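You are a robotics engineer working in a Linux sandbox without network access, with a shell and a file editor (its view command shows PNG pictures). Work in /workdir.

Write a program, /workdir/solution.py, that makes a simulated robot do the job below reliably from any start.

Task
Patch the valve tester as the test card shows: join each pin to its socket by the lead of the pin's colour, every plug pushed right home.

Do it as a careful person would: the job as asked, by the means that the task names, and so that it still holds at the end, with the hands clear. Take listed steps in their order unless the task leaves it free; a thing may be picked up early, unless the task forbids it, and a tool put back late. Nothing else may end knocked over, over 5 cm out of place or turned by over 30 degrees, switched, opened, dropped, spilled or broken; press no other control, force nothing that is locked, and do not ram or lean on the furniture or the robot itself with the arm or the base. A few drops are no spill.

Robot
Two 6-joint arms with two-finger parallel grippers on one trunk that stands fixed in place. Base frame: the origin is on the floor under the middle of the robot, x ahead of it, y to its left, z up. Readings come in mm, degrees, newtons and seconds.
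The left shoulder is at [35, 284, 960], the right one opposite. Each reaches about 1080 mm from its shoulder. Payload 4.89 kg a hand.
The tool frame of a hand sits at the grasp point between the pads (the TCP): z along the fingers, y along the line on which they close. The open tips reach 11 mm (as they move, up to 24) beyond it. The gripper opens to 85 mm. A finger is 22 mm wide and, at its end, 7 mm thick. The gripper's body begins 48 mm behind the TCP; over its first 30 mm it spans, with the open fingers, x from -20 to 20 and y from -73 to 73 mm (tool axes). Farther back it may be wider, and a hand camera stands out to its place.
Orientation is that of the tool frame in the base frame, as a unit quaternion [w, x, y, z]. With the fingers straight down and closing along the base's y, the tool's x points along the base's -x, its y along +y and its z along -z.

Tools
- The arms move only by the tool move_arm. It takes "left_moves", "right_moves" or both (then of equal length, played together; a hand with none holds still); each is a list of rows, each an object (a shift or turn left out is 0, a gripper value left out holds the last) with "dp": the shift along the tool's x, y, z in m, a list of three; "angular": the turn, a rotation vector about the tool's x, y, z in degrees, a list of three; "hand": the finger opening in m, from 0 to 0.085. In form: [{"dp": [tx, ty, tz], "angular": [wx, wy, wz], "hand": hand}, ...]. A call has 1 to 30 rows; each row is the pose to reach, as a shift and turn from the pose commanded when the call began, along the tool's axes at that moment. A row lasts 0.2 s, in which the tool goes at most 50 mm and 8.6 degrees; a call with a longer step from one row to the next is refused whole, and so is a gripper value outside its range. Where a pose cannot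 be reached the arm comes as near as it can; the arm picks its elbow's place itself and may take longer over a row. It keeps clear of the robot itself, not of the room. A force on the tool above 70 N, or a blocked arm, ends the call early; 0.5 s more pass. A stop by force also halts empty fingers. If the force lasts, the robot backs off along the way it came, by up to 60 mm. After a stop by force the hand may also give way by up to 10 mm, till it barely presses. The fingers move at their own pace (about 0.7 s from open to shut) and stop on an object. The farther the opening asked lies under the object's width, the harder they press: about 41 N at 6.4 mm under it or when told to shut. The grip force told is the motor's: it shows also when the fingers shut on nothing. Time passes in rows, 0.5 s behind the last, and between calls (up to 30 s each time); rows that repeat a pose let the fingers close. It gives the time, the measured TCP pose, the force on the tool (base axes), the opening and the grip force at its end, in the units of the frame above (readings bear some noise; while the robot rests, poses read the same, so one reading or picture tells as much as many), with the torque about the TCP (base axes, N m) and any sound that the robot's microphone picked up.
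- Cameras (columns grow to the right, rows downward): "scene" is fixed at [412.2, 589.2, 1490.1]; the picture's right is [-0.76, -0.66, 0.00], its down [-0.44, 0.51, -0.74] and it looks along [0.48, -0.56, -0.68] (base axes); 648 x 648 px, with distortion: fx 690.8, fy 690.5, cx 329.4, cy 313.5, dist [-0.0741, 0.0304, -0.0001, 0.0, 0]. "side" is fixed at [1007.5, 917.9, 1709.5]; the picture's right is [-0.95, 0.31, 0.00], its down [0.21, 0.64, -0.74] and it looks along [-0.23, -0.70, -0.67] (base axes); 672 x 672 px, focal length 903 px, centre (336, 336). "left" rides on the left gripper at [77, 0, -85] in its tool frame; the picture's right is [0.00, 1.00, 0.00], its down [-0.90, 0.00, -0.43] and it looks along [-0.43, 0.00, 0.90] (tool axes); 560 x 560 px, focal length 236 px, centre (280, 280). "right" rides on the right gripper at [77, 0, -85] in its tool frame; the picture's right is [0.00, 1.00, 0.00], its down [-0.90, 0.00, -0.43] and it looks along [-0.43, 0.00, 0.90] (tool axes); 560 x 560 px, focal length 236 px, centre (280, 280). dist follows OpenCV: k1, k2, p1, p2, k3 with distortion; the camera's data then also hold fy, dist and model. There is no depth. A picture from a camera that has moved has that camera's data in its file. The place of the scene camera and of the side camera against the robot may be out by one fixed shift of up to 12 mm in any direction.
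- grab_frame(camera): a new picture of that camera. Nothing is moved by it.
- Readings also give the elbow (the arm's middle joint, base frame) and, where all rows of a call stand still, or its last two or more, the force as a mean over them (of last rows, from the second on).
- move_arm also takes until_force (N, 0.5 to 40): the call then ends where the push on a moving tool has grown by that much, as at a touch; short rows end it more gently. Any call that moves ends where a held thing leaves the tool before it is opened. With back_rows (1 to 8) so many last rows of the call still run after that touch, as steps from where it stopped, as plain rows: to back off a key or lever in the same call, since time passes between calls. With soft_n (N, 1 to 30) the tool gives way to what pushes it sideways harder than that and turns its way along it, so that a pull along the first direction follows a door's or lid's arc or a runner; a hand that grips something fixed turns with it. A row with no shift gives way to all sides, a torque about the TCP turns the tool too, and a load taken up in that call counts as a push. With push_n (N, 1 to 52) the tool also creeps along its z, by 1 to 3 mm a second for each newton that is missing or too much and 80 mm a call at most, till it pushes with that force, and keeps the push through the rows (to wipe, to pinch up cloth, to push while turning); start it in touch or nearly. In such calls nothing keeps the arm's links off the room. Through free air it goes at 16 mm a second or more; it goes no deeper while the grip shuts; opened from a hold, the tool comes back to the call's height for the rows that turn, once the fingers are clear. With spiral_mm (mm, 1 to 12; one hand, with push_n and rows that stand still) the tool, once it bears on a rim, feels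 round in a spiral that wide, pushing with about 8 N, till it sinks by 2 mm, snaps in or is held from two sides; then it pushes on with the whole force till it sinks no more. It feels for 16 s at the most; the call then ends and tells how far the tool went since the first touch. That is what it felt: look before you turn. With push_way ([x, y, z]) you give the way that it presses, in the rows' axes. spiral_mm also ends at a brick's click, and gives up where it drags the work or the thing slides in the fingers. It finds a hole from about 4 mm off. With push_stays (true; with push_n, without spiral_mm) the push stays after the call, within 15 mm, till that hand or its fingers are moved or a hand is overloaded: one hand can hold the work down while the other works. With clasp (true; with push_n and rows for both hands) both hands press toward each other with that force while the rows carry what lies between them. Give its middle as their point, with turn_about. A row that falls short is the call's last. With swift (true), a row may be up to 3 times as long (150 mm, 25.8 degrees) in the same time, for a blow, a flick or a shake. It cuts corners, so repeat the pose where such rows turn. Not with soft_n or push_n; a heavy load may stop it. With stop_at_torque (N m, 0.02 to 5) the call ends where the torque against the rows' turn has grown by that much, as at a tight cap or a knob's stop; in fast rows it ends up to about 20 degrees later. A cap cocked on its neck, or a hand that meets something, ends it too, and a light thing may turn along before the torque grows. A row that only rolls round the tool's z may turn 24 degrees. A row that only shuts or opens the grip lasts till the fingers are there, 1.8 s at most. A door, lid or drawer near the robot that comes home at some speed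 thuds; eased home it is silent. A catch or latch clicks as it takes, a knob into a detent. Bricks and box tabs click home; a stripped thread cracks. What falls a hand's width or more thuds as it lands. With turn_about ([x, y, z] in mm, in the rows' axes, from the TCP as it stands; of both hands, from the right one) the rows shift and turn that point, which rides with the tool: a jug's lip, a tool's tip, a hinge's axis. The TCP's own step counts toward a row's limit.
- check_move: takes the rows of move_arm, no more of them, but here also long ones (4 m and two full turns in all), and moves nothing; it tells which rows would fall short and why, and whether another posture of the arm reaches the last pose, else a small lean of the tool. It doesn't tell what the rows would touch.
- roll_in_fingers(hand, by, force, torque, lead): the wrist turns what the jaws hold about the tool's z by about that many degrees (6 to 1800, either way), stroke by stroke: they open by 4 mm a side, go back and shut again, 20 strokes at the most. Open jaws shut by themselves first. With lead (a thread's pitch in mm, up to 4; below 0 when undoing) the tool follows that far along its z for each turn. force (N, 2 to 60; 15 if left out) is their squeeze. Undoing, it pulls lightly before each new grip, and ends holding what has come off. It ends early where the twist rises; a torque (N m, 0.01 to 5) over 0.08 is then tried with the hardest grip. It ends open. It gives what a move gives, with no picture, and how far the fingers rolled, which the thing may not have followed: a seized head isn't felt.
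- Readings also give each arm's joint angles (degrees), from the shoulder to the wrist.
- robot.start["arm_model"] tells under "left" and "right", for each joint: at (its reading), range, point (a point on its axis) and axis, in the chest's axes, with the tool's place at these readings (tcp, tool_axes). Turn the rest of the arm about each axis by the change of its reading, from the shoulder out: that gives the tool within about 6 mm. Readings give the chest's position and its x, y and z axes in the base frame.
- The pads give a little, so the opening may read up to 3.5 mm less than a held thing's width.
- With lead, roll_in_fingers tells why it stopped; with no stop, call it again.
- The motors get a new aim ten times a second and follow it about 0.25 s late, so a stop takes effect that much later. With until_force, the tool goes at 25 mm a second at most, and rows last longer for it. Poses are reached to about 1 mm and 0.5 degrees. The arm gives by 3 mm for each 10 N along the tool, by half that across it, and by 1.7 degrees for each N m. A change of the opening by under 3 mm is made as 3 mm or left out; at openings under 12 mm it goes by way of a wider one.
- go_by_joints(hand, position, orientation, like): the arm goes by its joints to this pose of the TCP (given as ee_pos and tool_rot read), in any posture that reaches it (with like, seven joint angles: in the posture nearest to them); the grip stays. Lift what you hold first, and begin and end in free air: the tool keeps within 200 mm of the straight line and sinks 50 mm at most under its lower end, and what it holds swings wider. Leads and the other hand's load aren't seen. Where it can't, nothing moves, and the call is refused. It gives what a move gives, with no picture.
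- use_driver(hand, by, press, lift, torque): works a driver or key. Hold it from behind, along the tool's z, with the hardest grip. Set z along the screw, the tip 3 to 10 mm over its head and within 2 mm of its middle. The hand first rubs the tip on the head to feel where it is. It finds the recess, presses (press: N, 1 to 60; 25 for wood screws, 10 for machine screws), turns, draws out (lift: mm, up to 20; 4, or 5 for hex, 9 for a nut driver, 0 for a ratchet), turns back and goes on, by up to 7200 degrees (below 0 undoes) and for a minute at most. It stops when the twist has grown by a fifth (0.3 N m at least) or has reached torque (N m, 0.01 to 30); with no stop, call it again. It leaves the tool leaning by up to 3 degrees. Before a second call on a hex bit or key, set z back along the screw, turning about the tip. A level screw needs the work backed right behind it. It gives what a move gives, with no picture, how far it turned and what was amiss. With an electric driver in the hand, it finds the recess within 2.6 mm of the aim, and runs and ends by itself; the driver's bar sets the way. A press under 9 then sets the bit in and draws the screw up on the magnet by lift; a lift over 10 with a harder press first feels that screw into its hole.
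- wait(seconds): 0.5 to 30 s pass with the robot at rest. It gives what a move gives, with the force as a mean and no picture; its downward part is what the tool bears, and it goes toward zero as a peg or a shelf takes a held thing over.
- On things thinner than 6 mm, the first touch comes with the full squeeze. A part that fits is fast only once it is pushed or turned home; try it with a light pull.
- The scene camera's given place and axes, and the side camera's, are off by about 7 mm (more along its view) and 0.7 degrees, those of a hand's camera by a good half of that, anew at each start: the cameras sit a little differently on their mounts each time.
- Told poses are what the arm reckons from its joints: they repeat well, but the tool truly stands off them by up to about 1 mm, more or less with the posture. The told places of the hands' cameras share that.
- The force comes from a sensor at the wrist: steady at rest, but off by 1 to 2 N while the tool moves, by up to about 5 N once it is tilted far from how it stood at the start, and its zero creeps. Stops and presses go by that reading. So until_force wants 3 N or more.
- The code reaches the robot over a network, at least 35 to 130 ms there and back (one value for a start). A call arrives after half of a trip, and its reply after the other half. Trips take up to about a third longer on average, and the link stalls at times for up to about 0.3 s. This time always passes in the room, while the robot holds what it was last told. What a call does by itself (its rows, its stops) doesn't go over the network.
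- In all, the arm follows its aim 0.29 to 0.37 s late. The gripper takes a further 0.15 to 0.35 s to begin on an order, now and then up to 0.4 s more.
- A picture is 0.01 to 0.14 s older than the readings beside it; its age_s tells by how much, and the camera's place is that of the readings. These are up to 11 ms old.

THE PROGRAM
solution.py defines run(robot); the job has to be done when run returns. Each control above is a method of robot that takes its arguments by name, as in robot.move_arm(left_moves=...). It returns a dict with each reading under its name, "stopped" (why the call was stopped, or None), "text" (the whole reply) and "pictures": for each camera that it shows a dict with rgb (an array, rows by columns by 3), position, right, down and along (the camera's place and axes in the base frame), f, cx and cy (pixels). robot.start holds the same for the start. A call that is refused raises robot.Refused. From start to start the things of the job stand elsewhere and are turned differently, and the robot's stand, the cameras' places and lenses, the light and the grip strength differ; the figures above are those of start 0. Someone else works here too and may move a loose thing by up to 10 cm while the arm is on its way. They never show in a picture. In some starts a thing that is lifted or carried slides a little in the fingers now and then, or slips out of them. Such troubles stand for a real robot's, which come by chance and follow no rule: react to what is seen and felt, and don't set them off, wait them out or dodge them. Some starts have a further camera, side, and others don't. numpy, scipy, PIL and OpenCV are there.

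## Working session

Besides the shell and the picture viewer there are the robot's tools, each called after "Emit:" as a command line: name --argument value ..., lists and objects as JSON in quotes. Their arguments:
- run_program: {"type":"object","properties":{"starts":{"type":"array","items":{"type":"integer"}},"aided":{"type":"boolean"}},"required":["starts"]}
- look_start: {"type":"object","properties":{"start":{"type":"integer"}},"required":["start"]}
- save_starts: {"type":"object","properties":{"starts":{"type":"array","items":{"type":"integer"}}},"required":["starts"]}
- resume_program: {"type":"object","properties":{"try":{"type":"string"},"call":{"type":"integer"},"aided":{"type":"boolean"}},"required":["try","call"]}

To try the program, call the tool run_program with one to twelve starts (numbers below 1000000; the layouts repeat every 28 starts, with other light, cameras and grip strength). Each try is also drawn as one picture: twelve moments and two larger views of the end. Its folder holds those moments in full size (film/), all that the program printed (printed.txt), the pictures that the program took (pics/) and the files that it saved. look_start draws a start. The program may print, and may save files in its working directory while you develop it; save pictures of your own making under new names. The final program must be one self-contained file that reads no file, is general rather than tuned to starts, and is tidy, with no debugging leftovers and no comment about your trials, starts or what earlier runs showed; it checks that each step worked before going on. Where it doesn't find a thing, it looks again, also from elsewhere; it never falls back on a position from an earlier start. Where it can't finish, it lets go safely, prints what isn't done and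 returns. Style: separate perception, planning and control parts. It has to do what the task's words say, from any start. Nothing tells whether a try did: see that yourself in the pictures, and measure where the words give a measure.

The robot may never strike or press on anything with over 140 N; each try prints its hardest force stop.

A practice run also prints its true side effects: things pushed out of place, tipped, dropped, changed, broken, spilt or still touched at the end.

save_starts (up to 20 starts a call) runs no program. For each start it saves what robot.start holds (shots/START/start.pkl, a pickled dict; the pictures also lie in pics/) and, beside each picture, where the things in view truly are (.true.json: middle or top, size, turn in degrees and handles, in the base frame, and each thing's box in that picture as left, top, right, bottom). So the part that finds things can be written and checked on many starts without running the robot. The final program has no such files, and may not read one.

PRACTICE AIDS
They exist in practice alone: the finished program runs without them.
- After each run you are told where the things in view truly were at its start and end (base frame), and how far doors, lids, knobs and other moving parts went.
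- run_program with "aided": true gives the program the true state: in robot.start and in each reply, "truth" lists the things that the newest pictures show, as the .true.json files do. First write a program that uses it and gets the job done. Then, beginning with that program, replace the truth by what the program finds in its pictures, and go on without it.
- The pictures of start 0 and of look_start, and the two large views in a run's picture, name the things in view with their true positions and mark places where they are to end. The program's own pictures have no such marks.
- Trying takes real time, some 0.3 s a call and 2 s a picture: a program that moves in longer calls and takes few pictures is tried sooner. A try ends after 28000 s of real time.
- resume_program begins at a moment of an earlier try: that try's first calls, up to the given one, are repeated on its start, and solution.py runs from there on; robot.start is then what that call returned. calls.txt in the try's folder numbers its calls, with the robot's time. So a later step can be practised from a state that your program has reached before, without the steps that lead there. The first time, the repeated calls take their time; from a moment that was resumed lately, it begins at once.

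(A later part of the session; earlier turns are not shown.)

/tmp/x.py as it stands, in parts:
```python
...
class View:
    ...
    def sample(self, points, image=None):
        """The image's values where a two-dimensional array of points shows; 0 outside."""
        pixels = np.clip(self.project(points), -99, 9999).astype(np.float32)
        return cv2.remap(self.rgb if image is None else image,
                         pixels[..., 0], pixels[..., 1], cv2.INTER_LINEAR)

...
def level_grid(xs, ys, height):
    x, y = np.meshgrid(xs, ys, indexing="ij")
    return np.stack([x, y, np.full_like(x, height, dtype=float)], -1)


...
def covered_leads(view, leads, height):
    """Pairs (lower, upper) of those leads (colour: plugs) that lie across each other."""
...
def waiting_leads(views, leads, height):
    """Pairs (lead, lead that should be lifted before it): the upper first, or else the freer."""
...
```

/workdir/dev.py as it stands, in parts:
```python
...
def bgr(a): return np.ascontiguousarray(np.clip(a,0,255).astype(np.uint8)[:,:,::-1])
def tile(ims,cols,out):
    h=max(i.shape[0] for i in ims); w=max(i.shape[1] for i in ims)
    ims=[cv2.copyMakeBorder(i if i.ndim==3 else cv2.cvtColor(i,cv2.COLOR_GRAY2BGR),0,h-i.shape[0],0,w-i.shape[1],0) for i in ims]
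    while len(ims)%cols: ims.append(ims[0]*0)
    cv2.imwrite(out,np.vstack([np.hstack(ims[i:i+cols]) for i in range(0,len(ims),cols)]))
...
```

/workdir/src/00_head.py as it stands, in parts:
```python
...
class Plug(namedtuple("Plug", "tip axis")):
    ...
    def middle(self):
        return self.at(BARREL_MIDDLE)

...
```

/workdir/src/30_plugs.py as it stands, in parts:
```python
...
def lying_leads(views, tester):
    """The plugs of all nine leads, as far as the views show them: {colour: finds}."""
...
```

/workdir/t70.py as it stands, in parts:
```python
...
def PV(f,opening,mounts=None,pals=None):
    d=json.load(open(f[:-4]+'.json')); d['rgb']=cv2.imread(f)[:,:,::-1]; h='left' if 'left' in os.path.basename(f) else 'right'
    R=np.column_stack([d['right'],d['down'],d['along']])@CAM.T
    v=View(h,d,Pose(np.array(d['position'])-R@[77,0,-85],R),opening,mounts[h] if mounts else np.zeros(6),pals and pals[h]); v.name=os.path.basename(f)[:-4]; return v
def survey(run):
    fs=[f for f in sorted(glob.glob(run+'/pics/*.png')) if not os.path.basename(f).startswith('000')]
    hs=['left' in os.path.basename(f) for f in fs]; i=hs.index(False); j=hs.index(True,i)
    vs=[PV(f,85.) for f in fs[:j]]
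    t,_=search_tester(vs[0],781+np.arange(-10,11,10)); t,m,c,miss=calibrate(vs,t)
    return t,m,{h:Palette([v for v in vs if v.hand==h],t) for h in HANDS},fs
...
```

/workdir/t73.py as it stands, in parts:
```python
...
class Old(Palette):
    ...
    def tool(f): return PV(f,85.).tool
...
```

```bash
cd /workdir && cat src/35_room.py
```

```text
# --- the card and the bench

def card_points(places, flat):
    """For each place (x, y, z, yaw) of the card, where the points (across, up) on it lie."""
    yaw, lean = np.radians(places[:, 3:]), np.radians(CARD_LEAN)
    row = np.hstack([np.sin(yaw), -np.cos(yaw), 0 * yaw])[:, None]
    rise = np.cross(UP, row) * np.sin(lean) + UP * np.cos(lean)
    return places[:, None, :3] + row * flat[:, :1] + rise * flat[:, 1:]


def find_card(views, tester):
    """The place of the test card, from its colour bars and its edges, and how well the bars fit."""
    shares, half, ones = np.linspace(0.06, 0.94, 12), CARD_WIDTH / 2, np.ones(12)
    along_bar = np.concatenate([np.linspace(CARD_BAR[0] + 4, CARD_BAR[1] - 4, 8),
                                np.add(CARD_BAR, (-5, 5))])
    bar_weights = np.array([1 / 8] * 8 + [-1 / 4] * 2)
    edges = np.vstack([np.column_stack(edge) for edge in (
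        (half * (2 * shares - 1), 0 * ones, 0 * ones, ones),
        (half * (2 * shares - 1), CARD_HEIGHT * ones, 0 * ones, -ones),
        (-half * ones, CARD_HEIGHT * shares, ones, 0 * ones),
        (half * ones, CARD_HEIGHT * shares, -ones, 0 * ones))])

    def by_bars(places):
        return np.mean([view.sample(card_points(places, np.column_stack(
            [along_bar, np.full(10, CARD_ROWS[PIN_ROW.index(colour)] + off)])), view.match(colour))
            for view in views for colour in ("red", "green", "blue", "purple")
            for off in (-5, 5)], axis=0) @ bar_weights

    def by_edges(places):
        def blueness(view, margin):
            return np.log(view.sample(card_points(places, edges[:, :2] + margin * edges[:, 2:]))[..., 2] + 10)

        return np.mean([np.clip(blueness(view, margin) - blueness(view, -margin), -0.5, 0.5)
                        for view in views for margin in (1.5, 3, 6)], axis=(0, 2))

    x, y = tester.origin[:2]
    places = np.array(list(product(np.arange(x + 150, x + 400, 5), np.arange(y - 250, y + 250, 8),
                                   [tester.bench + CARD_STAND], range(-24, 25, 8))))
    best = places[by_bars(places).argmax()]
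    for spread in ((6, 6, 3, 4), (2, 2, 1.5, 1)):
        best, _ = climb(lambda places: by_bars(places) + by_edges(places), best, spread, 6, 300)
    return Card(best[:3], best[3]), float(by_bars(best[None])[0])


def inked(views, corner, right, up, width, height):
    """The print on a flat field (0 to 1), from the view that shows all of it best; None if none does."""
    x, y = np.meshgrid(np.linspace(0, width, 140), np.linspace(height, 0, int(140 * height / width)))
    grid = corner + x[..., None] * right + y[..., None] * up
    views = [view for view in views if view.sample(grid, view.clear()).min() > 0.99]
    if not views:
        return None
    view = max(views, key=lambda view: cv2.contourArea(
        view.project(grid[[0, 0, -1, -1], [0, -1, -1, 0]]).astype(np.float32)))
    grey = view.sample(grid).mean(axis=2)
    ink = 1 - grey / (cv2.blur(cv2.dilate(grey, np.ones((25, 25))), (25, 25)) + 1)
    ink -= np.percentile(ink, 30)
    ink = np.clip(ink / np.percentile(ink, 98), 0, 1)
    blots = cv2.connectedComponents((ink > 0.45).astype(np.uint8))[1]
    return np.where(np.isin(blots, blots[[0, -1]]) & (blots > 0), 0.2, ink).astype(np.float32)


def trimmed(ink):
    """A print without the blank round it."""
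    rows, columns = np.nonzero(ink > 0.45 * ink.max() - 1e-6)
    return ink[max(rows.min() - 2, 0):rows.max() + 3, max(columns.min() - 2, 0):columns.max() + 3]


def parted(ink, low, high):
    """A print cut in two at its blankest row of pixels between these shares of its height."""
    ink = trimmed(ink)
    filling = cv2.GaussianBlur(ink.mean(axis=1), (1, 0), 0, sigmaY=1.5).ravel()
    first = int(low * len(ink))
    cut = first + filling[first:int(high * len(ink)) + 1].argmin()
    return [trimmed(ink[:cut]), trimmed(ink[cut:])] if filling[cut] < 0.4 * filling.mean() else [ink]


def word_likeness(a, b):
    """How alike two printed words are (up to 1), whatever their size."""
    width = 20 * a.shape[1] / a.shape[0]
    field = np.pad(cv2.resize(a, (int(width) + 1, 20)), ((5, 5), (12, 12)))
    sizes = product(np.rint(width + np.linspace(-1, 1, 7) * (2 + width / 16)).clip(2), (18, 20, 22))
    field, *trials = (cv2.GaussianBlur(word, (0, 0), 1.2) for word in
                      [field] + [np.pad(cv2.resize(b, (int(x), y)), 1) for x, y in sizes])
    return max(cv2.matchTemplate(field, trial, cv2.TM_CCOEFF_NORMED).max() for trial in trials
               if trial.shape[1] <= field.shape[1])


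def likeness(line, label):
    """How much a line of the card reads like a socket's label, which has a line for each word."""
    words = parted(label, 0.35, 0.65)
    read = [part.T for part in parted(line.T, 0.7, 0.9)] if len(words) == 2 else [trimmed(line)]
    return np.mean([word_likeness(*pair) for pair in zip(read, words)]) if len(read) == len(words) else 0.0


def read_card(card_views, card, panel_views, tester, doubt):
    """The column of each colour's socket, by the card's words and the panel's labels.

    None unless all lines fit their labels, and better by doubt than with any two swapped.
    """
    lines = [inked(card_views, card.origin + card.row * CARD_TEXT[0] + card.rise * (height - 15),
                   card.row, card.rise, np.ptp(CARD_TEXT), 30) for height in CARD_ROWS]
    corner = tester.uphill * LABEL_TEXT[0] - tester.row * PITCH / 2
    labels = [inked(panel_views, tester.socket(1, column) + corner, tester.row, tester.uphill,
                    PITCH, np.ptp(LABEL_TEXT)) for column in range(9)]
    if any(ink is None for ink in lines + labels):
        return None
    table = np.array([[likeness(line, label) for label in labels] for line in lines])
    columns = linear_sum_assignment(-table)[1]
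    fits = np.diag(table[:, columns])
    swap_losses = fits + fits[:, None] - table[:, columns] - table[:, columns].T + np.eye(9)
    note("read", columns, fits * 100, swap_losses.min(axis=0) * 100)
    return dict(zip(PIN_ROW, columns.tolist())) if fits.min() > 0.6 and swap_losses.min() > doubt else None


def bench_ends(views, tester):
    """Where the bare bench ends at its front and at its right, as x and y."""
    step = 4.0
    xs, ys = np.arange(400, 1100, step), np.arange(-1000, 600, step)
    grid = level_grid(xs, ys, tester.bench)
    bare = np.max([view.sample(grid, view.clear() - view.solid())
                   for view in views], axis=0) > 0.5
    return (float(xs[np.argmax(bare.sum(axis=1) * step > 200)]),
            float(ys[np.argmax(bare.sum(axis=0) * step > 100)]))


def covered_leads(view, leads, height):
    """Pairs (lower, upper) of those leads (colour: plugs) that lie across each other."""
    offsets = np.arange(-320, 321.0)
    grid = level_grid(view.tool.p[0] + offsets, view.tool.p[1] + offsets, height + 3)

    def parts(mask, plugs):
        labels = cv2.connectedComponents(mask.astype(np.uint8))[1]
        cells = [np.round(plug.middle - grid[0, 0])[:2].clip(0, 640).astype(int) for plug in plugs]
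        return labels, [labels[i, j] for i, j in cells]

    shown = {colour: view.sample(grid, view.match(colour)) > 0.4 for colour in leads}
    bodies, broken = {}, []
    for colour, plugs in leads.items():
        labels, own = parts(shown[colour], plugs)
        body = np.isin(labels, [label for label in own if label])
        bodies[colour] = cv2.dilate(body.astype(np.uint8), np.ones((5, 5))) > 0
        if len(set(own)) == 2 and all(own):
            broken.append(colour)
    return {(colour, other) for colour in broken for other in leads if other != colour
            and len(set(parts(shown[colour] | bodies[other], leads[colour])[1])) == 1}


def waiting_leads(views, leads, height):
    """Pairs (lead, lead that should be lifted before it): the upper first, or else the freer."""
    pairs = {pair for view in views for pair in covered_leads(view, leads, height)}
    crowding = {colour: max(hemmed_in(best_view(views, plugs), plug) for plug in plugs)
                for colour, plugs in leads.items()}
    return {(lower, upper) for lower, upper in pairs
            if (upper, lower) not in pairs or crowding[upper] < crowding[lower] + 0.15}
```

```bash
cd /workdir && cat src/80_job.py
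```

```text
# ========================================================================= the job

class Skill:
    """One part of the job, done with the hands."""

    def __init__(self, hands):
        self.hands, self.arms, self.plan, self.grips = hands, hands.arms, hands.plan, hands.grips


class Surveying(Skill):
    """Finds the tester, puts the cameras right, reads the card and looks over the bench."""

    def find_tester(self):
        self.plan.tester = self.plan.card = None
        for hand, y, spread in (("left", -40, 10), ("right", -160, 40), ("left", 160, 40)):
            for view in self.hands.views_from(hand, [Pose(np.array([740.0, y, 980.0]), FINGERS_DOWN)]):
                tester, score = search_tester(view, 781 + np.arange(-spread, spread + 1, 10))
                if score > 0.5:
                    self.plan.tester, self.plan.wall = tester, tester.origin[1] - 550
                    return view
        raise Setback("the tester is not in sight")

    def measure_tester(self):
        """Fit the tester's place, the cameras' mounts and their colours; give the views of the panel."""
        views = [self.find_tester()]
        middle = self.plan.tester.origin + self.plan.tester.uphill * 25
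        for hand, side in SIDE.items():
            views += self.hands.views_from(hand, [looking(middle, *place) for place in (
                (200, 5, 180, 0), (200, 22, 180, 0), (190, 35, 180 - 40 * side, -45 * side),
                (190, 30, 180 + 30 * side, 40 * side), (170, 50, 180, 0))])
        tester, mounts, counts, miss = calibrate(views, self.plan.tester)
        note("calibrated", tester.origin, tester.yaw, mounts, counts, miss)
        if miss > 1.0 or min(counts.values()) < 30:
            raise Setback("the views of the tester do not agree")
        self.plan.tester, self.arms.mounts = tester, mounts
        for hand in HANDS:
            self.arms.palettes[hand] = Palette([view for view in views if view.hand == hand], tester)
        dump("survey", (tester.origin, tester.yaw, self.arms.mounts, {h: p.__dict__ for h, p in self.arms.palettes.items()}))
        return views

    def read_targets(self, panel):
        """The column of each colour's socket; while in doubt, look at the card and the labels again."""
        tester, views = self.plan.tester, []
        for ahead, aside, rise, doubt in ((-10, 70, 240, 0.05), (20, 10, 280, 0.04), (-40, 130, 210, 0.01)):
            for hand in HANDS[::-1]:
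                views += self.hands.views_from(hand, [
                    Pose(tester.origin + (ahead, aside * SIDE[hand], rise), leaning(70, -EX))])
            card, fit = find_card(views, tester) if views else (None, 0.0)
            note("card", card and card.origin, fit)
            if fit > 0.7:
                self.plan.card = card
                targets = read_card(views, card, panel, tester, doubt)
                if targets:
                    return targets
            for hand in HANDS:
                panel += self.hands.views_from(hand, [looking(tester.socket(1.4, column), 165, 15, 180, 0)
                                                      for column in (1, 4, 7)])
        raise Setback("the test card cannot be read")

    def look_over_bench(self):
        """Find the bench's ends, and give views of the leads on it."""
        tester, views = self.plan.tester, []
        for hand, side in SIDE.items():
            views += self.hands.views_from(hand, [
                Pose(tester.origin + (ahead, 270 * side, 110), leaning(lean, -EX))
                for ahead, lean in ((-60, 5), (70, 20))])
        self.plan.front, self.plan.wall = bench_ends(views, tester)
        note("room", self.plan.card.origin, 0, self.plan.front, self.plan.wall)
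        return views


class Lifting(Skill):
    """Finds a lying lead and lifts it by one plug."""

    def __init__(self, hands):
        super().__init__(hands)
        self.leads, self.levels, self.overviews, self.trace = {}, dict(USUAL_LEVELS), [], None
        self.misses, self.just_missed = [], False

    def take_stock(self, views):
        """Note the leads that the views show; give the pairs of which one has to wait for the other."""
        finds = lying_leads(views, self.plan.tester)
        self.leads = {colour: [find.plug for find in pair] for colour, pair in finds.items()}
        self.levels.update({colour: np.mean([find.level for find in pair]) for colour, pair in finds.items()})
        self.overviews = views
        note("leads", {c: [(round(f.fit, 2), f.plug.middle, round(f.level, 2)) for f in p] for c, p in finds.items()})
        return waiting_leads(views, self.leads, self.plan.tester.bench)

    def plugs_in_view(self, view, colour, middle, reach):
        finds, twin = lying_plugs(view, colour, self.plan.tester, middle, reach), TWINS.get(colour)
        if twin and twin not in self.plan.patched:
            finds = [find for find in finds
                     if abs(find.level - self.levels[colour]) < abs(find.level - self.levels[twin])]
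        return [find.plug for find in finds[:2]]

    def search(self, colour):
        """Look over the bench for a lead that is not where it was."""
        for hand, pose in self.plan.search_poses(self.plan.station() if self.trace is None else self.trace):
            for view in self.hands.views_from(hand, [pose]):
                self.leads[colour] = self.plugs_in_view(view, colour, view.tool.p, 300)
                if self.leads[colour]:
                    self.overviews.append(view)
                    return
        raise Setback("the lead is not in sight")

    def hindrance(self, view, pose, opening):
        """How much speaks against putting the fingers there: what lies under them, and misses near by."""
        nearness = [np.sum(np.divide(gap(pose, miss), (10, 15)) ** 2) for miss in self.misses]
        return (25 * clutter_under(view, pose, opening, self.plan.tester.bench)
                + 6 * np.sum(np.exp(np.negative(nearness))))

    def aim_at_plug(self, colour):
        """Bring a hand over a plug of a lying lead: (hand, plug, pose, approach, view)."""
        hands, here, plugs = HANDS, None, self.leads.pop(colour)
        self.trace, view = plugs[0].middle, best_view(self.overviews[::-1], plugs)
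        for attempt in range(4):
            def hindrance(plug, pose):
                moved = np.sum(np.divide(gap(here, pose), (100, 40))) if attempt else 0
                return self.hindrance(view, pose, OPEN_TO_PICK) + 15 * hemmed_in(view, plug) + moved

            hand, plug, pose, approach = self.plan.pick(hands, plugs, hindrance)
            note("pick", colour, plug, tilt_and_roll(pose.R), clutter_under(view, pose, OPEN_TO_PICK, self.plan.tester.bench))
            if attempt == 3 or attempt and np.all(np.less(gap(here, approach), (50, 15))):
                self.leads[colour] = plugs
                return hand, plug, pose, approach, view
            self.hands.rest(OTHER[hand])
            view = self.hands.view_from(hand, approach, openings={hand: OPEN_TO_AIM})
            hands, here = [hand], view.tool
            plugs = self.plugs_in_view(view, colour, plug.middle, 150) or still_lying(view, colour, plugs)
            if not plugs:
                raise Setback("the lead is not where it was")

    def hover(self, hand, approach, pose, opening):
        """Bring the fingers from their approach to a little above a pose, and keep the way back."""
        above = shifted(pose, UP * 16)
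        self.hands.trail = [{hand: approach}, {hand: shifted(pose, UP * 25)}]
        self.hands.go({hand: above}, pace=25, openings={hand: opening})
        self.hands.settle(hand, above)

    def lower(self, hand, pose):
        """Bring the fingertips down to a pose. False if they land on something thick."""
        self.arms.move({hand: pose}, pace=4, until_force=4)
        return self.arms.pose(hand).p[2] < pose.p[2] + 4.5

    def close_on(self, hand, plug, pose):
        """Grip a lying plug's barrel. The fingers close in above any lead beside it, to spare that."""
        narrow = min(LOOSE + 2 * FINGER_HALF_WIDTH * abs(plug.axis @ pose.R[:, 1]), OPEN_TO_PICK)
        return (self.lower(hand, shifted(pose, UP * 4.5)) and self.arms.grip(hand, narrow) < narrow + 4
                and self.lower(hand, pose) and self.arms.pinch(hand))

    def make_room(self, hand, plug, view):
        """Part a plug from what crowds it: set the shut fingers between them, open them and sweep aside."""
        approach, pose, swept = self.plan.parting(hand, plug, crowded_side(view, plug),
                                                  lambda _, pose: self.hindrance(view, pose, SHUT))
        self.misses.append(pose)
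        self.hands.go({hand: approach}, openings={hand: SHUT})
        self.hover(hand, approach, pose, SHUT)
        if self.lower(hand, pose):
            self.arms.grip(hand, OPEN_TO_AIM)
            self.arms.move({hand: shifted(self.arms.pose(hand), swept.p - pose.p)}, pace=5, until_force=5)
        peek(self, hand)
        self.hands.trail[-1] = {hand: shifted(self.arms.pose(hand), UP * 25)}
        self.hands.leave()

    def pick_up(self, colour):
        """Grip one plug of a lying lead and lift it; after a miss in a crowd, only make room for that."""
        if not self.leads.get(colour):
            self.search(colour)
        hand, plug, pose, approach, view = self.aim_at_plug(colour)
        missed, self.just_missed = self.just_missed, False
        if missed and clutter_under(view, pose, OPEN_TO_PICK, self.plan.tester.bench) > 0.08:
            return self.make_room(hand, plug, view)
        self.hover(hand, approach, pose, OPEN_TO_PICK)
        if not self.close_on(hand, plug, pose):
            peek(self, hand)
            self.misses, self.just_missed = self.misses + [pose], True
            self.arms.grip(hand, max(OPEN_TO_PICK, self.arms.opening(hand) + 4))
            raise Setback("the fingers missed the plug")
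        self.hands.note_grip(hand, plug)
        self.hands.badly_held.add(hand)
        self.misses = []
        del self.leads[colour]
        self.hands.leave()
        self.hands.check_grips()


class Passing(Skill):
    """Passes a lead from hand to hand, so that each gets a plug in a grip fit for the panel."""

    def __init__(self, hands):
        super().__init__(hands)
        self.misses = 0

    def present(self, hand):
        """Let the lead in this hand hang at the station."""
        grip = self.grips[hand]
        if np.linalg.norm(hanging_place(self.hands.held(hand)) - self.plan.station()) > 10:
            self.hands.rest(OTHER[hand])
            self.hands.creep(*self.plan.lifting(self.arms.poses(), hand, grip, self.arms.openings()))
            self.hands.travel({hand: self.plan.holding(hand, grip)}, hanging=(hand, grip), pace=30)

    def tip_over(self, hand):
        """Tip this hand over for a moment, in case its lead is draped on it."""
        self.present(hand)
        self.hands.rest(OTHER[hand])
        pose = self.plan.tipping(self.arms.poses(), hand, self.grips[hand], self.arms.openings())
        self.hands.go({hand: pose}, pace=30)
        self.arms.wait(2)
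        peek(self, "scene")

    def watch_hanging(self, hand, colour):
        """Find the plug that hangs from the other hand, once it has stopped swinging."""
        middle, wanted = hanging_place(self.hands.held(OTHER[hand])), GOOD_FIT
        pairs = list(self.plan.watching(hand, middle, self.arms.pose(OTHER[hand])))
        for first, second in (2 * pairs)[:3]:
            self.hands.travel({hand: first}, openings={hand: OPEN_TO_TAKE})
            self.arms.wait(4)
            views = [self.arms.look(hand), self.hands.view_from(hand, second)]
            plug, fit = hanging_plug(views, colour, middle, (70, 70, 55))
            note("hanging", plug, fit, "expected", middle, "held", self.hands.held(OTHER[hand]))
            if fit > wanted:
                return plug, views
            middle, wanted = plug.middle if fit > FAINT_FIT else middle, FAINT_FIT
        raise Setback("no plug hangs from the hand")

    def take_hanging(self, hand, colour):
        """Take the plug that hangs from the other hand; after a miss, from another side."""
        veer, slant = ((0, 0), (20, 5), (-20, 5))[self.misses % 3]
        grip = slanted_grip(BEST_GRIP.slant + slant)
        self.misses += 1
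        if self.misses % 3 == 0:
            self.tip_over(OTHER[hand])
        self.present(OTHER[hand])
        holder = self.arms.pose(OTHER[hand])
        plug, views = self.watch_hanging(hand, colour)
        self.hands.go({hand: backed(self.plan.taking(hand, plug, grip, holder, veer), 50)}, pace=25)
        plug, fit = fit_plug(views + [self.arms.look(hand)], colour, plug, (2, 2, 2), (4, 4))
        note("refit", plug, fit)
        if fit < FAINT_FIT:
            raise Setback("the hanging plug does not keep still")
        pose = self.plan.taking(hand, plug, grip, holder, veer)
        self.hands.go({hand: pose}, pace=15)
        self.hands.settle(hand, pose)
        pinched = self.arms.pinch(hand)
        self.hands.note_grip(hand, plug)
        grip = held_plug([self.arms.look(hand)], self.grips[hand])
        note("TAKEN", pinched, grip.in_base(self.arms.pose(hand)), grip.slant, grip.tip - self.grips[hand].tip)
        if not (pinched and is_fit_to_plug(grip)):
            self.release(hand)
            raise Setback("the hanging plug was not caught well")
        self.grips[hand], self.misses = grip, 0

    def let_hang(self, hand):
        """Lower this hand's plug under the other hand and let it go.

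        If the lead comes taut on the way, both hands go on as one to where it can hang free.
        """
        if self.hands.swing(self.plan.letting_hang(hand, self.grips)):
            return self.release(hand)
        print("A lead came taut between the hands.")
        shift = self.plan.station() + UP * 20 - hanging_place(self.hands.held(OTHER[hand]))
        self.hands.travel({each: shifted(pose, shift) for each, pose in self.arms.poses().items()})
        self.release(hand)
        self.tip_over(OTHER[hand])

    def release(self, hand):
        """Open the fingers and draw them back from a hanging plug."""
        self.grips.pop(hand)
        self.arms.grip(hand, OPEN_TO_TAKE)
        self.hands.go({hand: backed(self.arms.pose(hand), 60)}, pace=20)


class Plugging(Skill):
    """Brings held plugs to their sockets and pushes them home."""

    def __init__(self, hands):
        super().__init__(hands)
        self.seated = {colour: [] for colour in PIN_ROW}

    def check_tester(self, hand, mark):
        """Look whether the tester still stands where it did; if not, find it anew and start over."""
        view, before = self.arms.look(hand), self.plan.tester
        tester, count = follow_tester(view, before, mark, 4.0)
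        note("tester", tester.origin - before.origin, tester.yaw - before.yaw, count)
        if count < 3:
            found, _ = search_tester(view, [before.origin[2]])
< truncated lines 287-312 >
... = self.arms.look(hand)
        tester, _ = follow_tester(hover, self.plan.tester, mark, 4.0)
        note("hover", tester.origin - self.plan.tester.origin, _)
        pose = plugging(tester, self.grips[hand], mark, azimuth, 10)
        self.hands.creep({hand: shifted(pose, pose.R[:, 1] * 5.5)})
        if self.sink(hand, tester, 12, 6) < -5:
            self.sink(hand, tester, 12, 12)
        touch = self.arms.look(hand)
        tester, _ = follow_tester(touch, tester, mark, 3.0)
        note("before", self.depth(hand, tester), self.grips[hand].tip, self.grips[hand].slant)
        self.grips[hand] = held_plug([hover, touch], self.grips[hand], tester)
        note("touch", tester.origin - self.plan.tester.origin, _, self.grips[hand].tip, self.grips[hand].slant)
        touch.name and dump(touch.name[:4] + "_touch", (tester.origin, tester.yaw, tuple(self.grips[hand]), mark))
        if not is_fit_to_plug(self.grips[hand]):
            self.reject_grip(hand, "the plug has shifted in the fingers")
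        if self.plan.plugging_margin(hand, self.grips[hand], mark, azimuth) < LEAST_MARGIN:
            raise Setback("the arm cannot push the plug home from this side")
        return tester

    def find_hole(self, hand, tester, mark, azimuth):
        """Dab with the held pin on its socket's middle and round it, until it goes in."""
        aim = plugging(tester, self.grips[hand], mark, azimuth, 2.5)
        ways = np.array([unit(across(aim.R[:, 0], tester.normal)), aim.R[:, 1]])
        for offset in DABS:
            lifted = shifted(self.arms.pose(hand), tester.normal * (2.5 + self.depth(hand, tester)))
            self.hands.go({hand: lifted}, {hand: shifted(aim, offset @ ways)}, pace=6)
            depths = [0.0, self.sink(hand, tester, 9, 7)]
            while depths[-2] + 0.5 < depths[-1] < 4:
                depths.append(self.sink(hand, tester, 9, 9))
            note("DAB", offset, depths[1:], ways @ (self.hands.held(hand).tip - tester.socket(*mark)))
            if depths[-1] >= 4:
                return
        self.reject_grip(hand, "the pin does not find its hole")

    def regrip(self, hand, tester, mark):
        """Loosen the fingers, so that the hole sets its plug straight, and grip it again."""
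        plug = Plug(tester.socket(*mark) - tester.normal * self.depth(hand, tester), -tester.normal)
        self.arms.grip(hand, LOOSE)
        self.arms.grip(hand, SHUT)
        self.hands.note_grip(hand, plug)

    def push_in(self, hand, tester, mark):
        """Push a plug whose pin is in its hole, harder and harder, until it snaps; tell the force."""
        for force in (24, 32, 40):
            depth = self.sink(hand, tester, PIN_END + 22, force)
            note("PUSH", force, depth, self.arms.heard("snap"))
            if self.arms.heard("snap"):
                return force
            if depth > 5.5:
                self.regrip(hand, tester, mark)
        if depth > 11:
            self.arms.press(hand, self.grips[hand].axis, 52)
        if not self.arms.heard("snap"):
            self.reject_grip(hand, "the plug does not go home")
        return force

    def push_home(self, hand, tester, force, unloaded):
        """Push a plug that has snapped in, until it goes no deeper and the hand stays bearing on it.

        A hand gives way after a push, and may take the plug a little way back with it.
        """
        for _ in range(4):
            before = self.depth(hand, tester)
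            gain = self.sink(hand, tester, before + 18, force) - before
            note("SEAT", before, gain, (self.arms.force(hand) - unloaded) @ tester.normal, self.arms.reading["stopped"] is not None)
            if abs(gain) < 0.5 and (self.arms.force(hand) - unloaded) @ tester.normal > -1:
                return

    def draw_back(self, hand):
        """Open the fingers and draw them out of the wiring."""
        self.grips.pop(hand, None)
        self.hands.trail = []
        self.arms.grip(hand, OPEN_AT_PANEL)
        back = {hand: backed(self.arms.pose(hand), 140)}
        self.arms.move(back, until_force=Hands.RESISTANCE)
        if self.arms.reading["stopped"]:
            self.shed(hand, [*self.plan.sheddings(hand, self.arms.pose(hand)), [back]])

    def shed(self, hand, ways):
        """Try way after way, with a growing pull, to get rid of a lead that hangs on the fingers."""
        for force, way in product((7, 14, 22), ways):
            note("SHED"); peek(self, hand)
            self.arms.move(*way, until_force=force)
            if not self.arms.reading["stopped"]:
                return
        raise Caught("a lead hangs on the %s hand's fingers" % hand)

    def plug_in(self, hand, colour, mark, azimuth):
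        """Push the held plug home from a little above its socket, and let it go."""
        above, unloaded = self.arms.pose(hand), self.arms.force(hand)
        try:
            tester = self.feel_panel(hand, mark, azimuth)
            self.find_hole(hand, tester, mark, azimuth)
            self.push_home(hand, tester, self.push_in(hand, tester, mark), unloaded)
        except Setback:
            peek(self, hand)
            pose, normal = self.arms.pose(hand), self.plan.tester.normal
            self.arms.move({hand: shifted(pose, normal * ((above.p - pose.p) @ normal))}, pace=5)
            raise
        peek(self, hand)
        self.seated[colour].append(mark)
        self.draw_back(hand)

    def plug_first(self, colour, marks):
        """Bring both plugs to the panel and plug one into the upper row."""
        hand, (cost, azimuth), (other_cost, *_) = self.plan.sharing(self.grips, marks)
        note("ways", hand, cost, azimuth, other_cost)
        if max(cost, other_cost) >= NO_WAY:
            self.reject_grip(hand if cost >= NO_WAY else OTHER[hand],
                             "the plug cannot reach its socket as held")
        high, *stages = self.plan.entering(hand, self.grips[hand], marks[0], azimuth)
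        if not self.hands.swing(high):
            self.reject_grip(hand, "the lead came taut between the hands")
        self.check_tester(OTHER[hand], marks[0])
        self.hands.enter(stages)
        self.plug_in(hand, colour, marks[0], azimuth)

    def plug_second(self, colour, pin):
        """Plug the end that is still held into its pin, or into one on the way there."""
        (hand, grip), = self.grips.items()
        self.hands.rest(OTHER[hand])
        cost, azimuth, mark = self.plan.pin_way(hand, grip, pin)
        note("way", cost, azimuth, mark)
        if cost >= NO_WAY:
            self.reject_grip(hand, "the plug cannot reach its pin as held")
        before, *stages = self.plan.entering(hand, grip, mark, azimuth)
        self.hands.creep(before)
        self.check_tester(hand, mark)
        self.hands.enter(stages)
        self.plug_in(hand, colour, mark, azimuth)

    def reach_seated(self, hand, mark, azimuth):
        """Bring the open fingers round a plug that stands in the panel; give the tester as seen there."""
        home = plugging(self.plan.tester, BEST_GRIP, mark, azimuth, -PIN_END)
        outward = self.plan.tester.uphill * (25 if mark[0] else -25)
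        self.hands.travel({hand: shifted(backed(home, 140), outward)}, openings={hand: OPEN_AT_PANEL})
        self.check_tester(hand, mark)
        self.hands.enter([{hand: shifted(backed(home, 50), outward)}, {hand: backed(home, 50)}])
        tester, _ = follow_tester(self.arms.look(hand), self.plan.tester, mark, 4.0)
        self.hands.enter([{hand: plugging(tester, BEST_GRIP, mark, azimuth, -PIN_END)}])
        return tester

    def pull_out(self, colour, pin):
        """Take a lead's last plug out again: to move it on to its pin, or as its free end is lost."""
        mark, onward = self.seated[colour][-1], [pin] * (len(self.seated[colour]) == 2)
        costs = {hand: sum(self.plan.plugging_way(hand, BEST_GRIP, each)[0] for each in [mark] + onward)
                 for hand in HANDS if hand not in self.grips}
        hand = min(costs, key=costs.get)
        if costs[hand] >= NO_WAY:
            raise Setback("the seated plug cannot be reached")
        _, azimuth = self.plan.plugging_way(hand, BEST_GRIP, mark)
        *ways_out, low = self.plan.entering(hand, BEST_GRIP, mark, azimuth)
        if self.grips:
            self.hands.creep({OTHER[hand]: low[OTHER[hand]]})
        else:
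            self.hands.rest(OTHER[hand])
        tester = self.reach_seated(hand, mark, azimuth)
        gripped = self.arms.pinch(hand)
        if gripped:
            self.hands.note_grip(hand, Plug(tester.socket(*mark) - tester.normal * PIN_END, -tester.normal))
            self.arms.feel(hand, tester.normal * (PIN_END + LOW), 25)
            self.arms.pops -= self.arms.heard("pop")
        if not gripped or self.depth(hand, tester) > 0:
            self.draw_back(hand)
            raise Setback("the plug does not come out")
        peek(self, hand)
        self.seated[colour].remove(mark)
        self.hands.trail = [{each: stage[each] for each in self.grips} for stage in ways_out]
        self.hands.leave()

    def put_down(self):
        """Lower whatever the hands hold until it nearly lies, let go and draw back."""
        if self.grips:
            self.arms.move(self.plan.lowering(self.arms.poses(), self.grips), until_force=4)
        for hand in list(self.grips):
            self.draw_back(hand)

    def inspect(self):
        """Look whether the seated plugs still cover their holes, and forget those that do not.

        A plug pops when it comes out, so after a pop less plain a sight will do.
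        """
        tester, views, pops = self.plan.tester, [], self.arms.pops
        middle = tester.origin + tester.uphill * 25 + tester.normal * 30
        for hand, side in SIDE.items():
            views += self.hands.views_from(hand, [looking(middle, 270, 20, 180, 0),
                                                  looking(middle, 270, 35, 180 - 35 * side, -30 * side)])
        holes = sorted((hole_brightness(views, colour, tester, mark), colour, mark)
                       for colour, marks in self.seated.items() for mark in marks)
        note("holes", pops, holes)
        for level, colour, mark in holes[:max(pops, 1)]:
            if level < (0.4 if pops else 0.2):
                print("%s lead: a plug has come out" % colour)
                self.seated[colour].remove(mark)
        self.arms.pops = 0


class Job:
    """Surveys the bench, patches lead after lead, and checks the panel at the end."""

    SURVEYS, ROUNDS, SETBACKS_A_LEAD, SETBACKS_IN_ALL = 3, 3, 10, 50

    def __init__(self, robot):
        self.arms, self.plan = Arms(robot), Planner(robot.start)
        self.hands = Hands(self.arms, self.plan)
        self.surveying, self.lifting = Surveying(self.hands), Lifting(self.hands)
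        self.passing, self.plugging = Passing(self.hands), Plugging(self.hands)
        self.grips, self.seated = self.hands.grips, self.plugging.seated
        self.marks, self.setbacks = {}, 0

    def survey(self):
        """Find out where everything is and what the card asks; give the order of the leads."""
        for _ in range(self.SURVEYS):
            try:
                targets = self.surveying.read_targets(self.surveying.measure_tester())
                waits = self.lifting.take_stock(self.surveying.look_over_bench())
                break
            except Setback as setback:
                note("SETBACK survey", setback)
                print("survey: %s" % setback)
        else:
            raise Setback("the bench could not be surveyed")
        self.marks = {colour: ((1, targets[colour]), (0, column)) for column, colour in enumerate(PIN_ROW)}
        for colour in PIN_ROW[0], PIN_ROW[-1]:
            waits |= self.plan.waiting_for(colour, self.marks[colour])
        note("order", patching_order(targets, waits), waits)
        return patching_order(targets, waits)

    def step(self, colour):
        """Do the next thing for a lead, by what the hands hold and what is plugged in."""
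        badly_held = [hand for hand in self.grips if hand in self.hands.badly_held]
        if self.seated[colour] and self.grips and not badly_held:
            self.plugging.plug_second(colour, self.marks[colour][1])
        elif self.seated[colour]:
            self.plugging.pull_out(colour, self.marks[colour][1])
        elif not self.grips:
            self.lifting.pick_up(colour)
        elif len(self.grips) == 1:
            self.passing.take_hanging(OTHER[next(iter(self.grips))], colour)
        elif badly_held:
            self.passing.let_hang(badly_held[0])
        else:
            self.plugging.plug_first(colour, self.marks[colour])

    def recover(self):
        """Take stock of what the hands still hold, and bring them back into free air."""
        self.arms.wait(1)
        for hand in [hand for hand in self.grips if not self.arms.holds(hand)]:
            self.lifting.trace = self.hands.held(hand).middle
            del self.grips[hand]
        self.hands.leave()

    def patch(self, colour):
        """Patch one lead, going on from wherever a setback leaves it; after too many, put it down."""
        self.plan.patched.pop(colour, None)
        limit = min(self.setbacks + self.SETBACKS_A_LEAD, self.SETBACKS_IN_ALL)
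        while self.undone([colour]):
            if self.setbacks >= limit:
                return self.plugging.put_down()
            try:
                self.step(colour)
            except Setback as setback:
                note("SETBACK", colour, setback)
                print("%s lead: %s" % (colour, setback))
                peek(self, "left", "right", "scene")
                self.setbacks += 1
                self.recover()
        self.plan.patched[colour] = self.marks[colour]

    def undone(self, colours):
        return [colour for colour in colours if tuple(self.seated[colour]) != self.marks.get(colour)]

    def work(self):
        order = self.survey()
        for _ in range(self.ROUNDS):
            for colour in self.undone(order):
                self.patch(colour)
            self.plugging.inspect()
            if not self.undone(order):
                return

    def withdraw(self):
        """Let go of whatever is still held, and take both hands away."""
        self.plugging.put_down()
        for hand in HANDS:
            self.hands.rest(hand)


def run(robot):
    job = Job(robot)
    for part in (job.work, job.withdraw):
        try:
            part()
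        except Setback as setback:
            print("Stopped: %s." % setback)
        except Caught as caught:
            print("Stopped, since a harder pull would drag the tester: %s." % caught)
            break
        except (ArithmeticError, LookupError, ValueError, cv2.error) as error:
            print("Stopped, since a picture or a reading made no sense: %r." % error)
    undone = job.undone(PIN_ROW)
    print("Not patched: %s." % ", ".join(undone) if undone else "All nine leads are patched.")
```

```bash
cd /workdir && cat t70.py; cat runs/036_start1113/printed.txt | head -60; ls runs/036_start1113 runs/036_start1113/pics | head -60
```

```text
from dev import *
CAM=np.column_stack([[0,1,0],unit([-0.9,0,-0.43]),unit([-0.43,0,0.9])])
def PV(f,opening,mounts=None,pals=None):
    d=json.load(open(f[:-4]+'.json')); d['rgb']=cv2.imread(f)[:,:,::-1]; h='left' if 'left' in os.path.basename(f) else 'right'
    R=np.column_stack([d['right'],d['down'],d['along']])@CAM.T
    v=View(h,d,Pose(np.array(d['position'])-R@[77,0,-85],R),opening,mounts[h] if mounts else np.zeros(6),pals and pals[h]); v.name=os.path.basename(f)[:-4]; return v
def survey(run):
    fs=[f for f in sorted(glob.glob(run+'/pics/*.png')) if not os.path.basename(f).startswith('000')]
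    hs=['left' in os.path.basename(f) for f in fs]; i=hs.index(False); j=hs.index(True,i)
    vs=[PV(f,85.) for f in fs[:j]]
    t,_=search_tester(vs[0],781+np.arange(-10,11,10)); t,m,c,miss=calibrate(vs,t)
    return t,m,{h:Palette([v for v in vs if v.hand==h],t) for h in HANDS},fs
if __name__=='__main__':
    run='runs/034_start1091'; t,m,pals,fs=survey(run); print(t.origin,t.yaw,m); np.set_printoptions(precision=2)
    for h in HANDS: print(h,pals[h].tints['green'],pals[h].neutral,pals[h].bench)
    ims=[]
    for a,b in ((234,236),(239,241),(245,247),(251,253),(256,259)):
        vs=[PV(f'{run}/pics/{n}_left.png',45.,m,pals) for n in (a,b)]
        mid=vs[0].tool.p+vs[0].tool.R@(unit([-0.3,0,0.95])*220+[77,0,-85])
        print(a,mid,hanging_plug(vs,'green',mid,(70,70,55)))
        for v in vs:
            c=v.project(mid).astype(int); s=np.s_[c[1]-45:c[1]+45,c[0]-45:c[0]+45]
            ims.append(np.vstack([cv2.resize(bgr(v.rgb[s]),(270,270),interpolation=0),cv2.resize(cv2.cvtColor((v.match('green')[s]*255).astype(np.uint8),8),(270,270),interpolation=0)]))
    tile(ims,5,'v/a.png')
Something was heard to fall.
green lead: the fingers missed the plug
All nine leads are patched.
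runs/036_start1113:
calls.txt
film
film.png
pics
printed.txt
solution.py

runs/036_start1113/pics:
000_left.json
000_left.png
000_right.json
000_right.png
000_scene.json
000_scene.png
000_side.json
000_side.png
003_left.json
003_left.png
006_left.json
006_left.png
008_left.json
008_left.png
011_left.json
011_left.png
013_left.json
013_left.png
017_right.json
017_right.png
020_right.json
020_right.png
022_right.json
022_right.png
025_right.json
025_right.png
027_right.json
027_right.png
030_right.json
030_right.png
034_left.json
034_left.png
036_left.json
036_left.png
039_left.json
039_left.png
043_right.json
043_right.png
045_right.json
045_right.png
048_right.json
048_right.png
068_left.json
068_left.png
070_left.json
070_left.png
072_left.json
072_left.png
076_left.json
076_left.png
084_right.json
```

```bash
cd /workdir && cat dev.py build.sh clean.py; grep -n "def patching_order" -A32 src/55_plan.py; grep -n "def waiting_for" -A25 src/55_plan.py; grep -n "def lying_leads" -A40 src/30_plugs.py
```

```text
import glob,pickle,time,os,sys,json,re
exec(''.join(open(f).read() for f in sorted(glob.glob('/workdir/src/[0-9]*.py'))))
np.set_printoptions(precision=1, suppress=True, linewidth=200)
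def V(f,mount=None,pal=None):
    if not os.path.exists(f): f=sorted(glob.glob(f))[0]
    d=pickle.load(open(f,'rb')); d['rgb']=cv2.imdecode(d['rgb'],1)[:,:,::-1]
    if pal is None and d.get('palette'):
        P=Palette.__new__(Palette); P.__dict__.update(d['palette']); pal={d['hand']:P}
    v=View(d['hand'],d,Pose(*d['tool']),d['opening'],d['mount'] if mount is None else mount[d['hand']],pal and pal[d['hand']]); v.name=os.path.basename(f)[:-4]; v.d=d; return v
def bgr(a): return np.ascontiguousarray(np.clip(a,0,255).astype(np.uint8)[:,:,::-1])
def tile(ims,cols,out):
    h=max(i.shape[0] for i in ims); w=max(i.shape[1] for i in ims)
    ims=[cv2.copyMakeBorder(i if i.ndim==3 else cv2.cvtColor(i,cv2.COLOR_GRAY2BGR),0,h-i.shape[0],0,w-i.shape[1],0) for i in ims]
    while len(ims)%cols: ims.append(ims[0]*0)
    cv2.imwrite(out,np.vstack([np.hstack(ims[i:i+cols]) for i in range(0,len(ims),cols)]))
def calib(run):
    o,y,m=pickle.load(open(run+'/calib.pkl','rb'))[:3]; return Tester(o,y),m
def draw(im,v,plug,col=(0,255,255),k=1,off=(0,0)):
    side=unit(np.cross(plug.axis,plug.middle-v.position))
    pts=[plug.at(s)+side*t for s,t in [(0,0),(17.5,0),(17.5,6),(47.5,6),(47.5,-6),(17.5,-6),(17.5,0)]]
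    cv2.polylines(im,[np.round(((v.project(np.array(pts))-off+0.5)*k-0.5)*16).astype(np.int32)],False,col,1,cv2.LINE_AA,4)
def truth(s):
    out={}
    for f in glob.glob(f'/workdir/shots/{s%28}/pics/*.true.json'):
        for t in json.load(open(f))['things']:
            if t['name'].endswith('plug'): out[tuple(t['centre'])]=t
    return list(out.values())
#!/bin/bash
cd /workdir; cat src/[0-9]*.py "$@" > solution.py; python -c "import ast;ast.parse(open('solution.py').read())"; python -m pyflakes solution.py 2>/dev/null; wc -l solution.py
import glob,re,ast,sys
src=''.join(open(f).read() for f in sorted(glob.glob('/workdir/src/[0-9]*.py')))
out=[l for l in src.split('\n') if not re.match(r'\s*(note\(|peek\(|dump\(|touch\.name)',l)]
text='\n'.join(out).rstrip()+'\n'
open(sys.argv[1],'w').write(text)
tree=ast.parse(text)
loads={n.id for n in ast.walk(tree) if isinstance(n,ast.Name) and isinstance(n.ctx,ast.Load)}|{n.attr for n in ast.walk(tree) if isinstance(n,ast.Attribute) and isinstance(n.ctx,ast.Load)}
for n in ast.walk(tree):
    if isinstance(n,(ast.FunctionDef,ast.ClassDef)) and n.name not in loads and not n.name.startswith('__'): print('unused def',n.name)
    if isinstance(n,ast.Attribute) and isinstance(n.ctx,ast.Store) and n.attr not in loads: print('unused attr',n.attr)
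    if isinstance(n,ast.FunctionDef):
        l={m.id for m in ast.walk(n) if isinstance(m,ast.Name) and isinstance(m.ctx,ast.Load)}
        for m in ast.walk(n):
            if isinstance(m,ast.Name) and isinstance(m.ctx,ast.Store) and m.id not in l and m.id!='_': print('unused local',n.name,m.id,m.lineno)
        for a in n.args.args:
            if a.arg not in l and a.arg not in('self','_'): print('unused arg',n.name,a.arg)
for n in tree.body:
    if isinstance(n,ast.Assign):
        for m in ast.walk(n):
            if isinstance(m,ast.Name) and isinstance(m.ctx,ast.Store) and m.id not in loads: print('unused const',m.id)
print(len(text.split('\n')),'lines; longest',max(map(len,out)), sum(len(l)>110 for l in out), [w for w in('note(','peek(','dump(','truth','open(') if w in text])
73:def patching_order(targets, waits):
74-    """An order of the leads that fills the upper row outward.
75-
76-    targets gives each colour's column; waits holds pairs (lead, lead that should go before it).
77-    """
78-    colours = sorted(targets, key=targets.get)
79-    orders = []
80-    for ways in product((False, True), repeat=len(colours) - 1):
81-        low = high = ways.count(False)
82-        order = [colours[low]]
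83-        for way in ways:
84-            low, high = low - (not way), high + way
85-            order.append(colours[high if way else low])
86-        orders.append(order)
87-
88-    def cost(order):
89-        early = sum(order.index(later) < order.index(sooner) for later, sooner in waits)
90-        crossed = sum(min(PIN_ROW.index(a), targets[a]) < targets[b] < max(PIN_ROW.index(a), targets[a])
91-                      for i, a in enumerate(order) for b in order[i + 1:])
92-        return 10 * early + crossed + 0.1 * abs(targets[order[0]] - 4)
93-
94-    return min(orders, key=cost)
95-
96-
97-class Planner:
98-    """Chooses poses and ways that the arms can reach and that keep clear of the room."""
99-
100-    def __init__(self, start):
101-        chest = Pose(np.array(start["chest position"], float), np.array(start["chest axes"]).T)
102-        self.models = {hand: ArmModel(start["arm_model"][hand], chest) for hand in HANDS}
103-        self.tester, self.card, self.front, self.wall = None, None, 0.0, -560.0
104-        self.patched = {}
105-
483:    def waiting_for(self, colour, marks):
484-        """Pairs (lead, this lead) for the pins that have to stay free if this lead needs a detour."""
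485-        _, _, (_, _, (_, column)) = self.sharing(dict.fromkeys(HANDS, BEST_GRIP), marks)
486-        low, high = sorted((column, marks[1][1]))
487-        return {(other, colour) for other in PIN_ROW[low:high + 1] if other != colour}
488-
489-    def sheddings(self, hand, pose):
490-        """Ways to draw back fingers on which a lead hangs.
491-
492-        They slacken it, point at one part of the panel or another, and rise out of the wiring.
493-        """
494-        tester, turns = self.tester, []
495-        for row, column in ((0.5, 4), (0, 0), (0, 8), (1, 0), (1, 8)):
496-            toward = unit(tester.socket(row, column) + tester.normal * 30 - pose.p)
497-            turning = rotation_vector(turn_between(pose.R[:, 2], toward))
498-            turns.append(turn(unit(turning), min(np.linalg.norm(turning) + 10, 30)) @ pose.R)
499-        outward = tester.uphill * (GATE if (pose.p - tester.origin) @ tester.uphill > 0 else -GATE)
500-        ways = [(pose.R, tester.normal * 40 + outward), (pose.R, tester.normal * 80)]
501-        for axes, shift in ways + [(axes, UP * 20 - axes[:, 2] * 80) for axes in turns]:
502-            eased = Pose(pose.p + pose.R[:, 2] * 10, axes)
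503-            drawn = shifted(eased, shift)
504-            risen = shifted(drawn, UP * max(0.0, HIGH - tester.height(drawn.p)) - EX * 20)
505-            way = [{hand: eased}, {hand: drawn}, {hand: risen}]
506-            if min(self.margin(stage, {hand: OPEN_AT_PANEL}) for stage in way) > LEAST_MARGIN:
507-                yield way
508-
274:def lying_leads(views, tester):
275-    """The plugs of all nine leads, as far as the views show them: {colour: finds}."""
276-    found = {colour: [find for view in views
277-                      for find in lying_plugs(view, colour, tester, view.tool.p, 300)]
278-             for colour in PIN_ROW if colour != "white"}
279-    leads = {colour: distinct(finds)[:2] for colour, finds in found.items() if colour not in TWINS}
280-    for dark, light in TWIN_PAIRS:
281-        four = sorted(distinct(found[dark] + found.get(light, []))[:4], key=lambda find: find.level)
282-        if len(four) == 4 and four[2].level + four[3].level > four[0].level + four[1].level + 0.4:
283-            leads[dark], leads[light] = four[:2], four[2:]
284-    return {colour: finds for colour, finds in leads.items() if len(finds) == 2}
285-
286-
287-def clutter_under(view, pose, opening, height):
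288-    """How much lies where fingers with this opening come down (0 to 1)."""
289-    foot = pose.p + pose.R[:, 2] * FINGER_TIP
290-    along, aside = unit(across(pose.R[:, 0], UP)), unit(across(pose.R[:, 1], UP))
291-    offsets = np.outer((-1, 1), opening / 2 + np.arange(-3, FINGER_THICKNESS + 3)).reshape(-1, 1)
292-    points = foot + along * np.arange(-16, 13, 2.0)[:, None, None] + aside * offsets
293-    points[..., 2] = height + 5
294-    return float(view.sample(points, view.things()).mean())
295-
296-
297-def hemmed_in(view, plug):
298-    """How much lies right against a lying plug's barrel, where the fingers would pinch it (0 to 1)."""
299-    side = unit(np.cross(plug.axis, plug.middle - view.position))
300-    line = np.array([plug.at(length) for length in np.linspace(PIN_END - 6, BARREL_END + 6, 15)])
301-    return max(float(view.sample(line[:, None] + way * np.array([[7.5], [9.0]]), view.things()).mean())
302-               for way in (side, -side))
303-
304-
305-def best_view(views, plugs):
306-    """The nearest of the views that show most of these plugs."""
307-    ends = np.array([[plug.at(length) for plug in plugs for length in (0, PLUG_END)]])
308-    return max(views, key=lambda view: view.sample(ends, view.clear()).sum()
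309-               - np.linalg.norm(view.position - plugs[0].middle) / 1000)
310-
311-
312-def crowded_side(view, plug):
313-    """The level way from a lying plug toward that side on which more lies close to its barrel."""
314-    aside = unit(np.cross(UP, plug.axis))
```

```bash
cd /workdir && cat > t80.py <<'E'
import sys
from t70 import *
def overview(run):
    t,m,pals,fs=survey(run)
    out=[]
    for f in fs[:40]:
        v=PV(f,85.,m,pals)
        if abs(abs(v.tool.p[1]-t.origin[1])-270)<8 and abs(v.tool.p[2]-t.origin[2]-110)<8: out.append(v)
        if len(out)==4: break
    return t,out
if __name__=='__main__':
    run=sys.argv[1]; t,views=overview(run); print([v.name for v in views])
    finds=lying_leads(views,t); leads={c:[f.plug for f in p] for c,p in finds.items()}
    for c,p in finds.items(): print(c,[(round(f.fit,2),f.plug.middle.round()) for f in p])
    for v in views: print(v.name,covered_leads(v,leads,t.bench))
    print(waiting_leads(views,leads,t.bench))
    tile([bgr(v.rgb) for v in views],2,'v/a.png')
E
python t80.py runs/036_start1113
```

```text
['036_left', '039_left', '043_right', '045_right']
red [(0.8, array([ 797., -420.,  747.])), (0.79, array([ 831., -425.,  747.]))]
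yellow [(0.8, array([ 656., -426.,  747.])), (0.79, array([ 689., -419.,  747.]))]
green [(0.78, array([761.,  61., 747.])), (0.7, array([727.,  61., 747.]))]
blue [(0.76, array([ 922., -403.,  747.])), (0.76, array([ 892., -417.,  747.]))]
purple [(0.68, array([933.,  61., 747.])), (0.68, array([967.,  61., 747.]))]
brown [(0.79, array([646.,  31., 747.])), (0.78, array([675.,  14., 747.]))]
orange [(0.74, array([898.,  61., 747.])), (0.77, array([865.,  61., 747.]))]
036_left {('brown', 'green'), ('green', 'brown')}
039_left set()
043_right set()
045_right set()
{('brown', 'green'), ('green', 'brown')}
```

```bash
cd /workdir && python - <<'E'
from t80 import *
run='runs/036_start1113'; t,views=overview(run)
v=views[0]
offs=np.arange(-150,151,0.35)
g=level_grid(700+offs,110+offs,t.bench+3)
im=bgr(v.sample(g))[::-1,::-1]
cv2.imwrite('v/a.png',im)
print(im.shape)
E
grep -n -i "fall\|thud" runs/036_start1113/calls.txt | head; python - <<'E'
import json,glob
for s in (21,):
    print(glob.glob(f'/workdir/shots/{s}/pics/*')[:3])
E
```

```text
(860, 860, 3)
['/workdir/shots/21/pics/000_scene.png', '/workdir/shots/21/pics/000_left.json', '/workdir/shots/21/pics/000_left.png']
```

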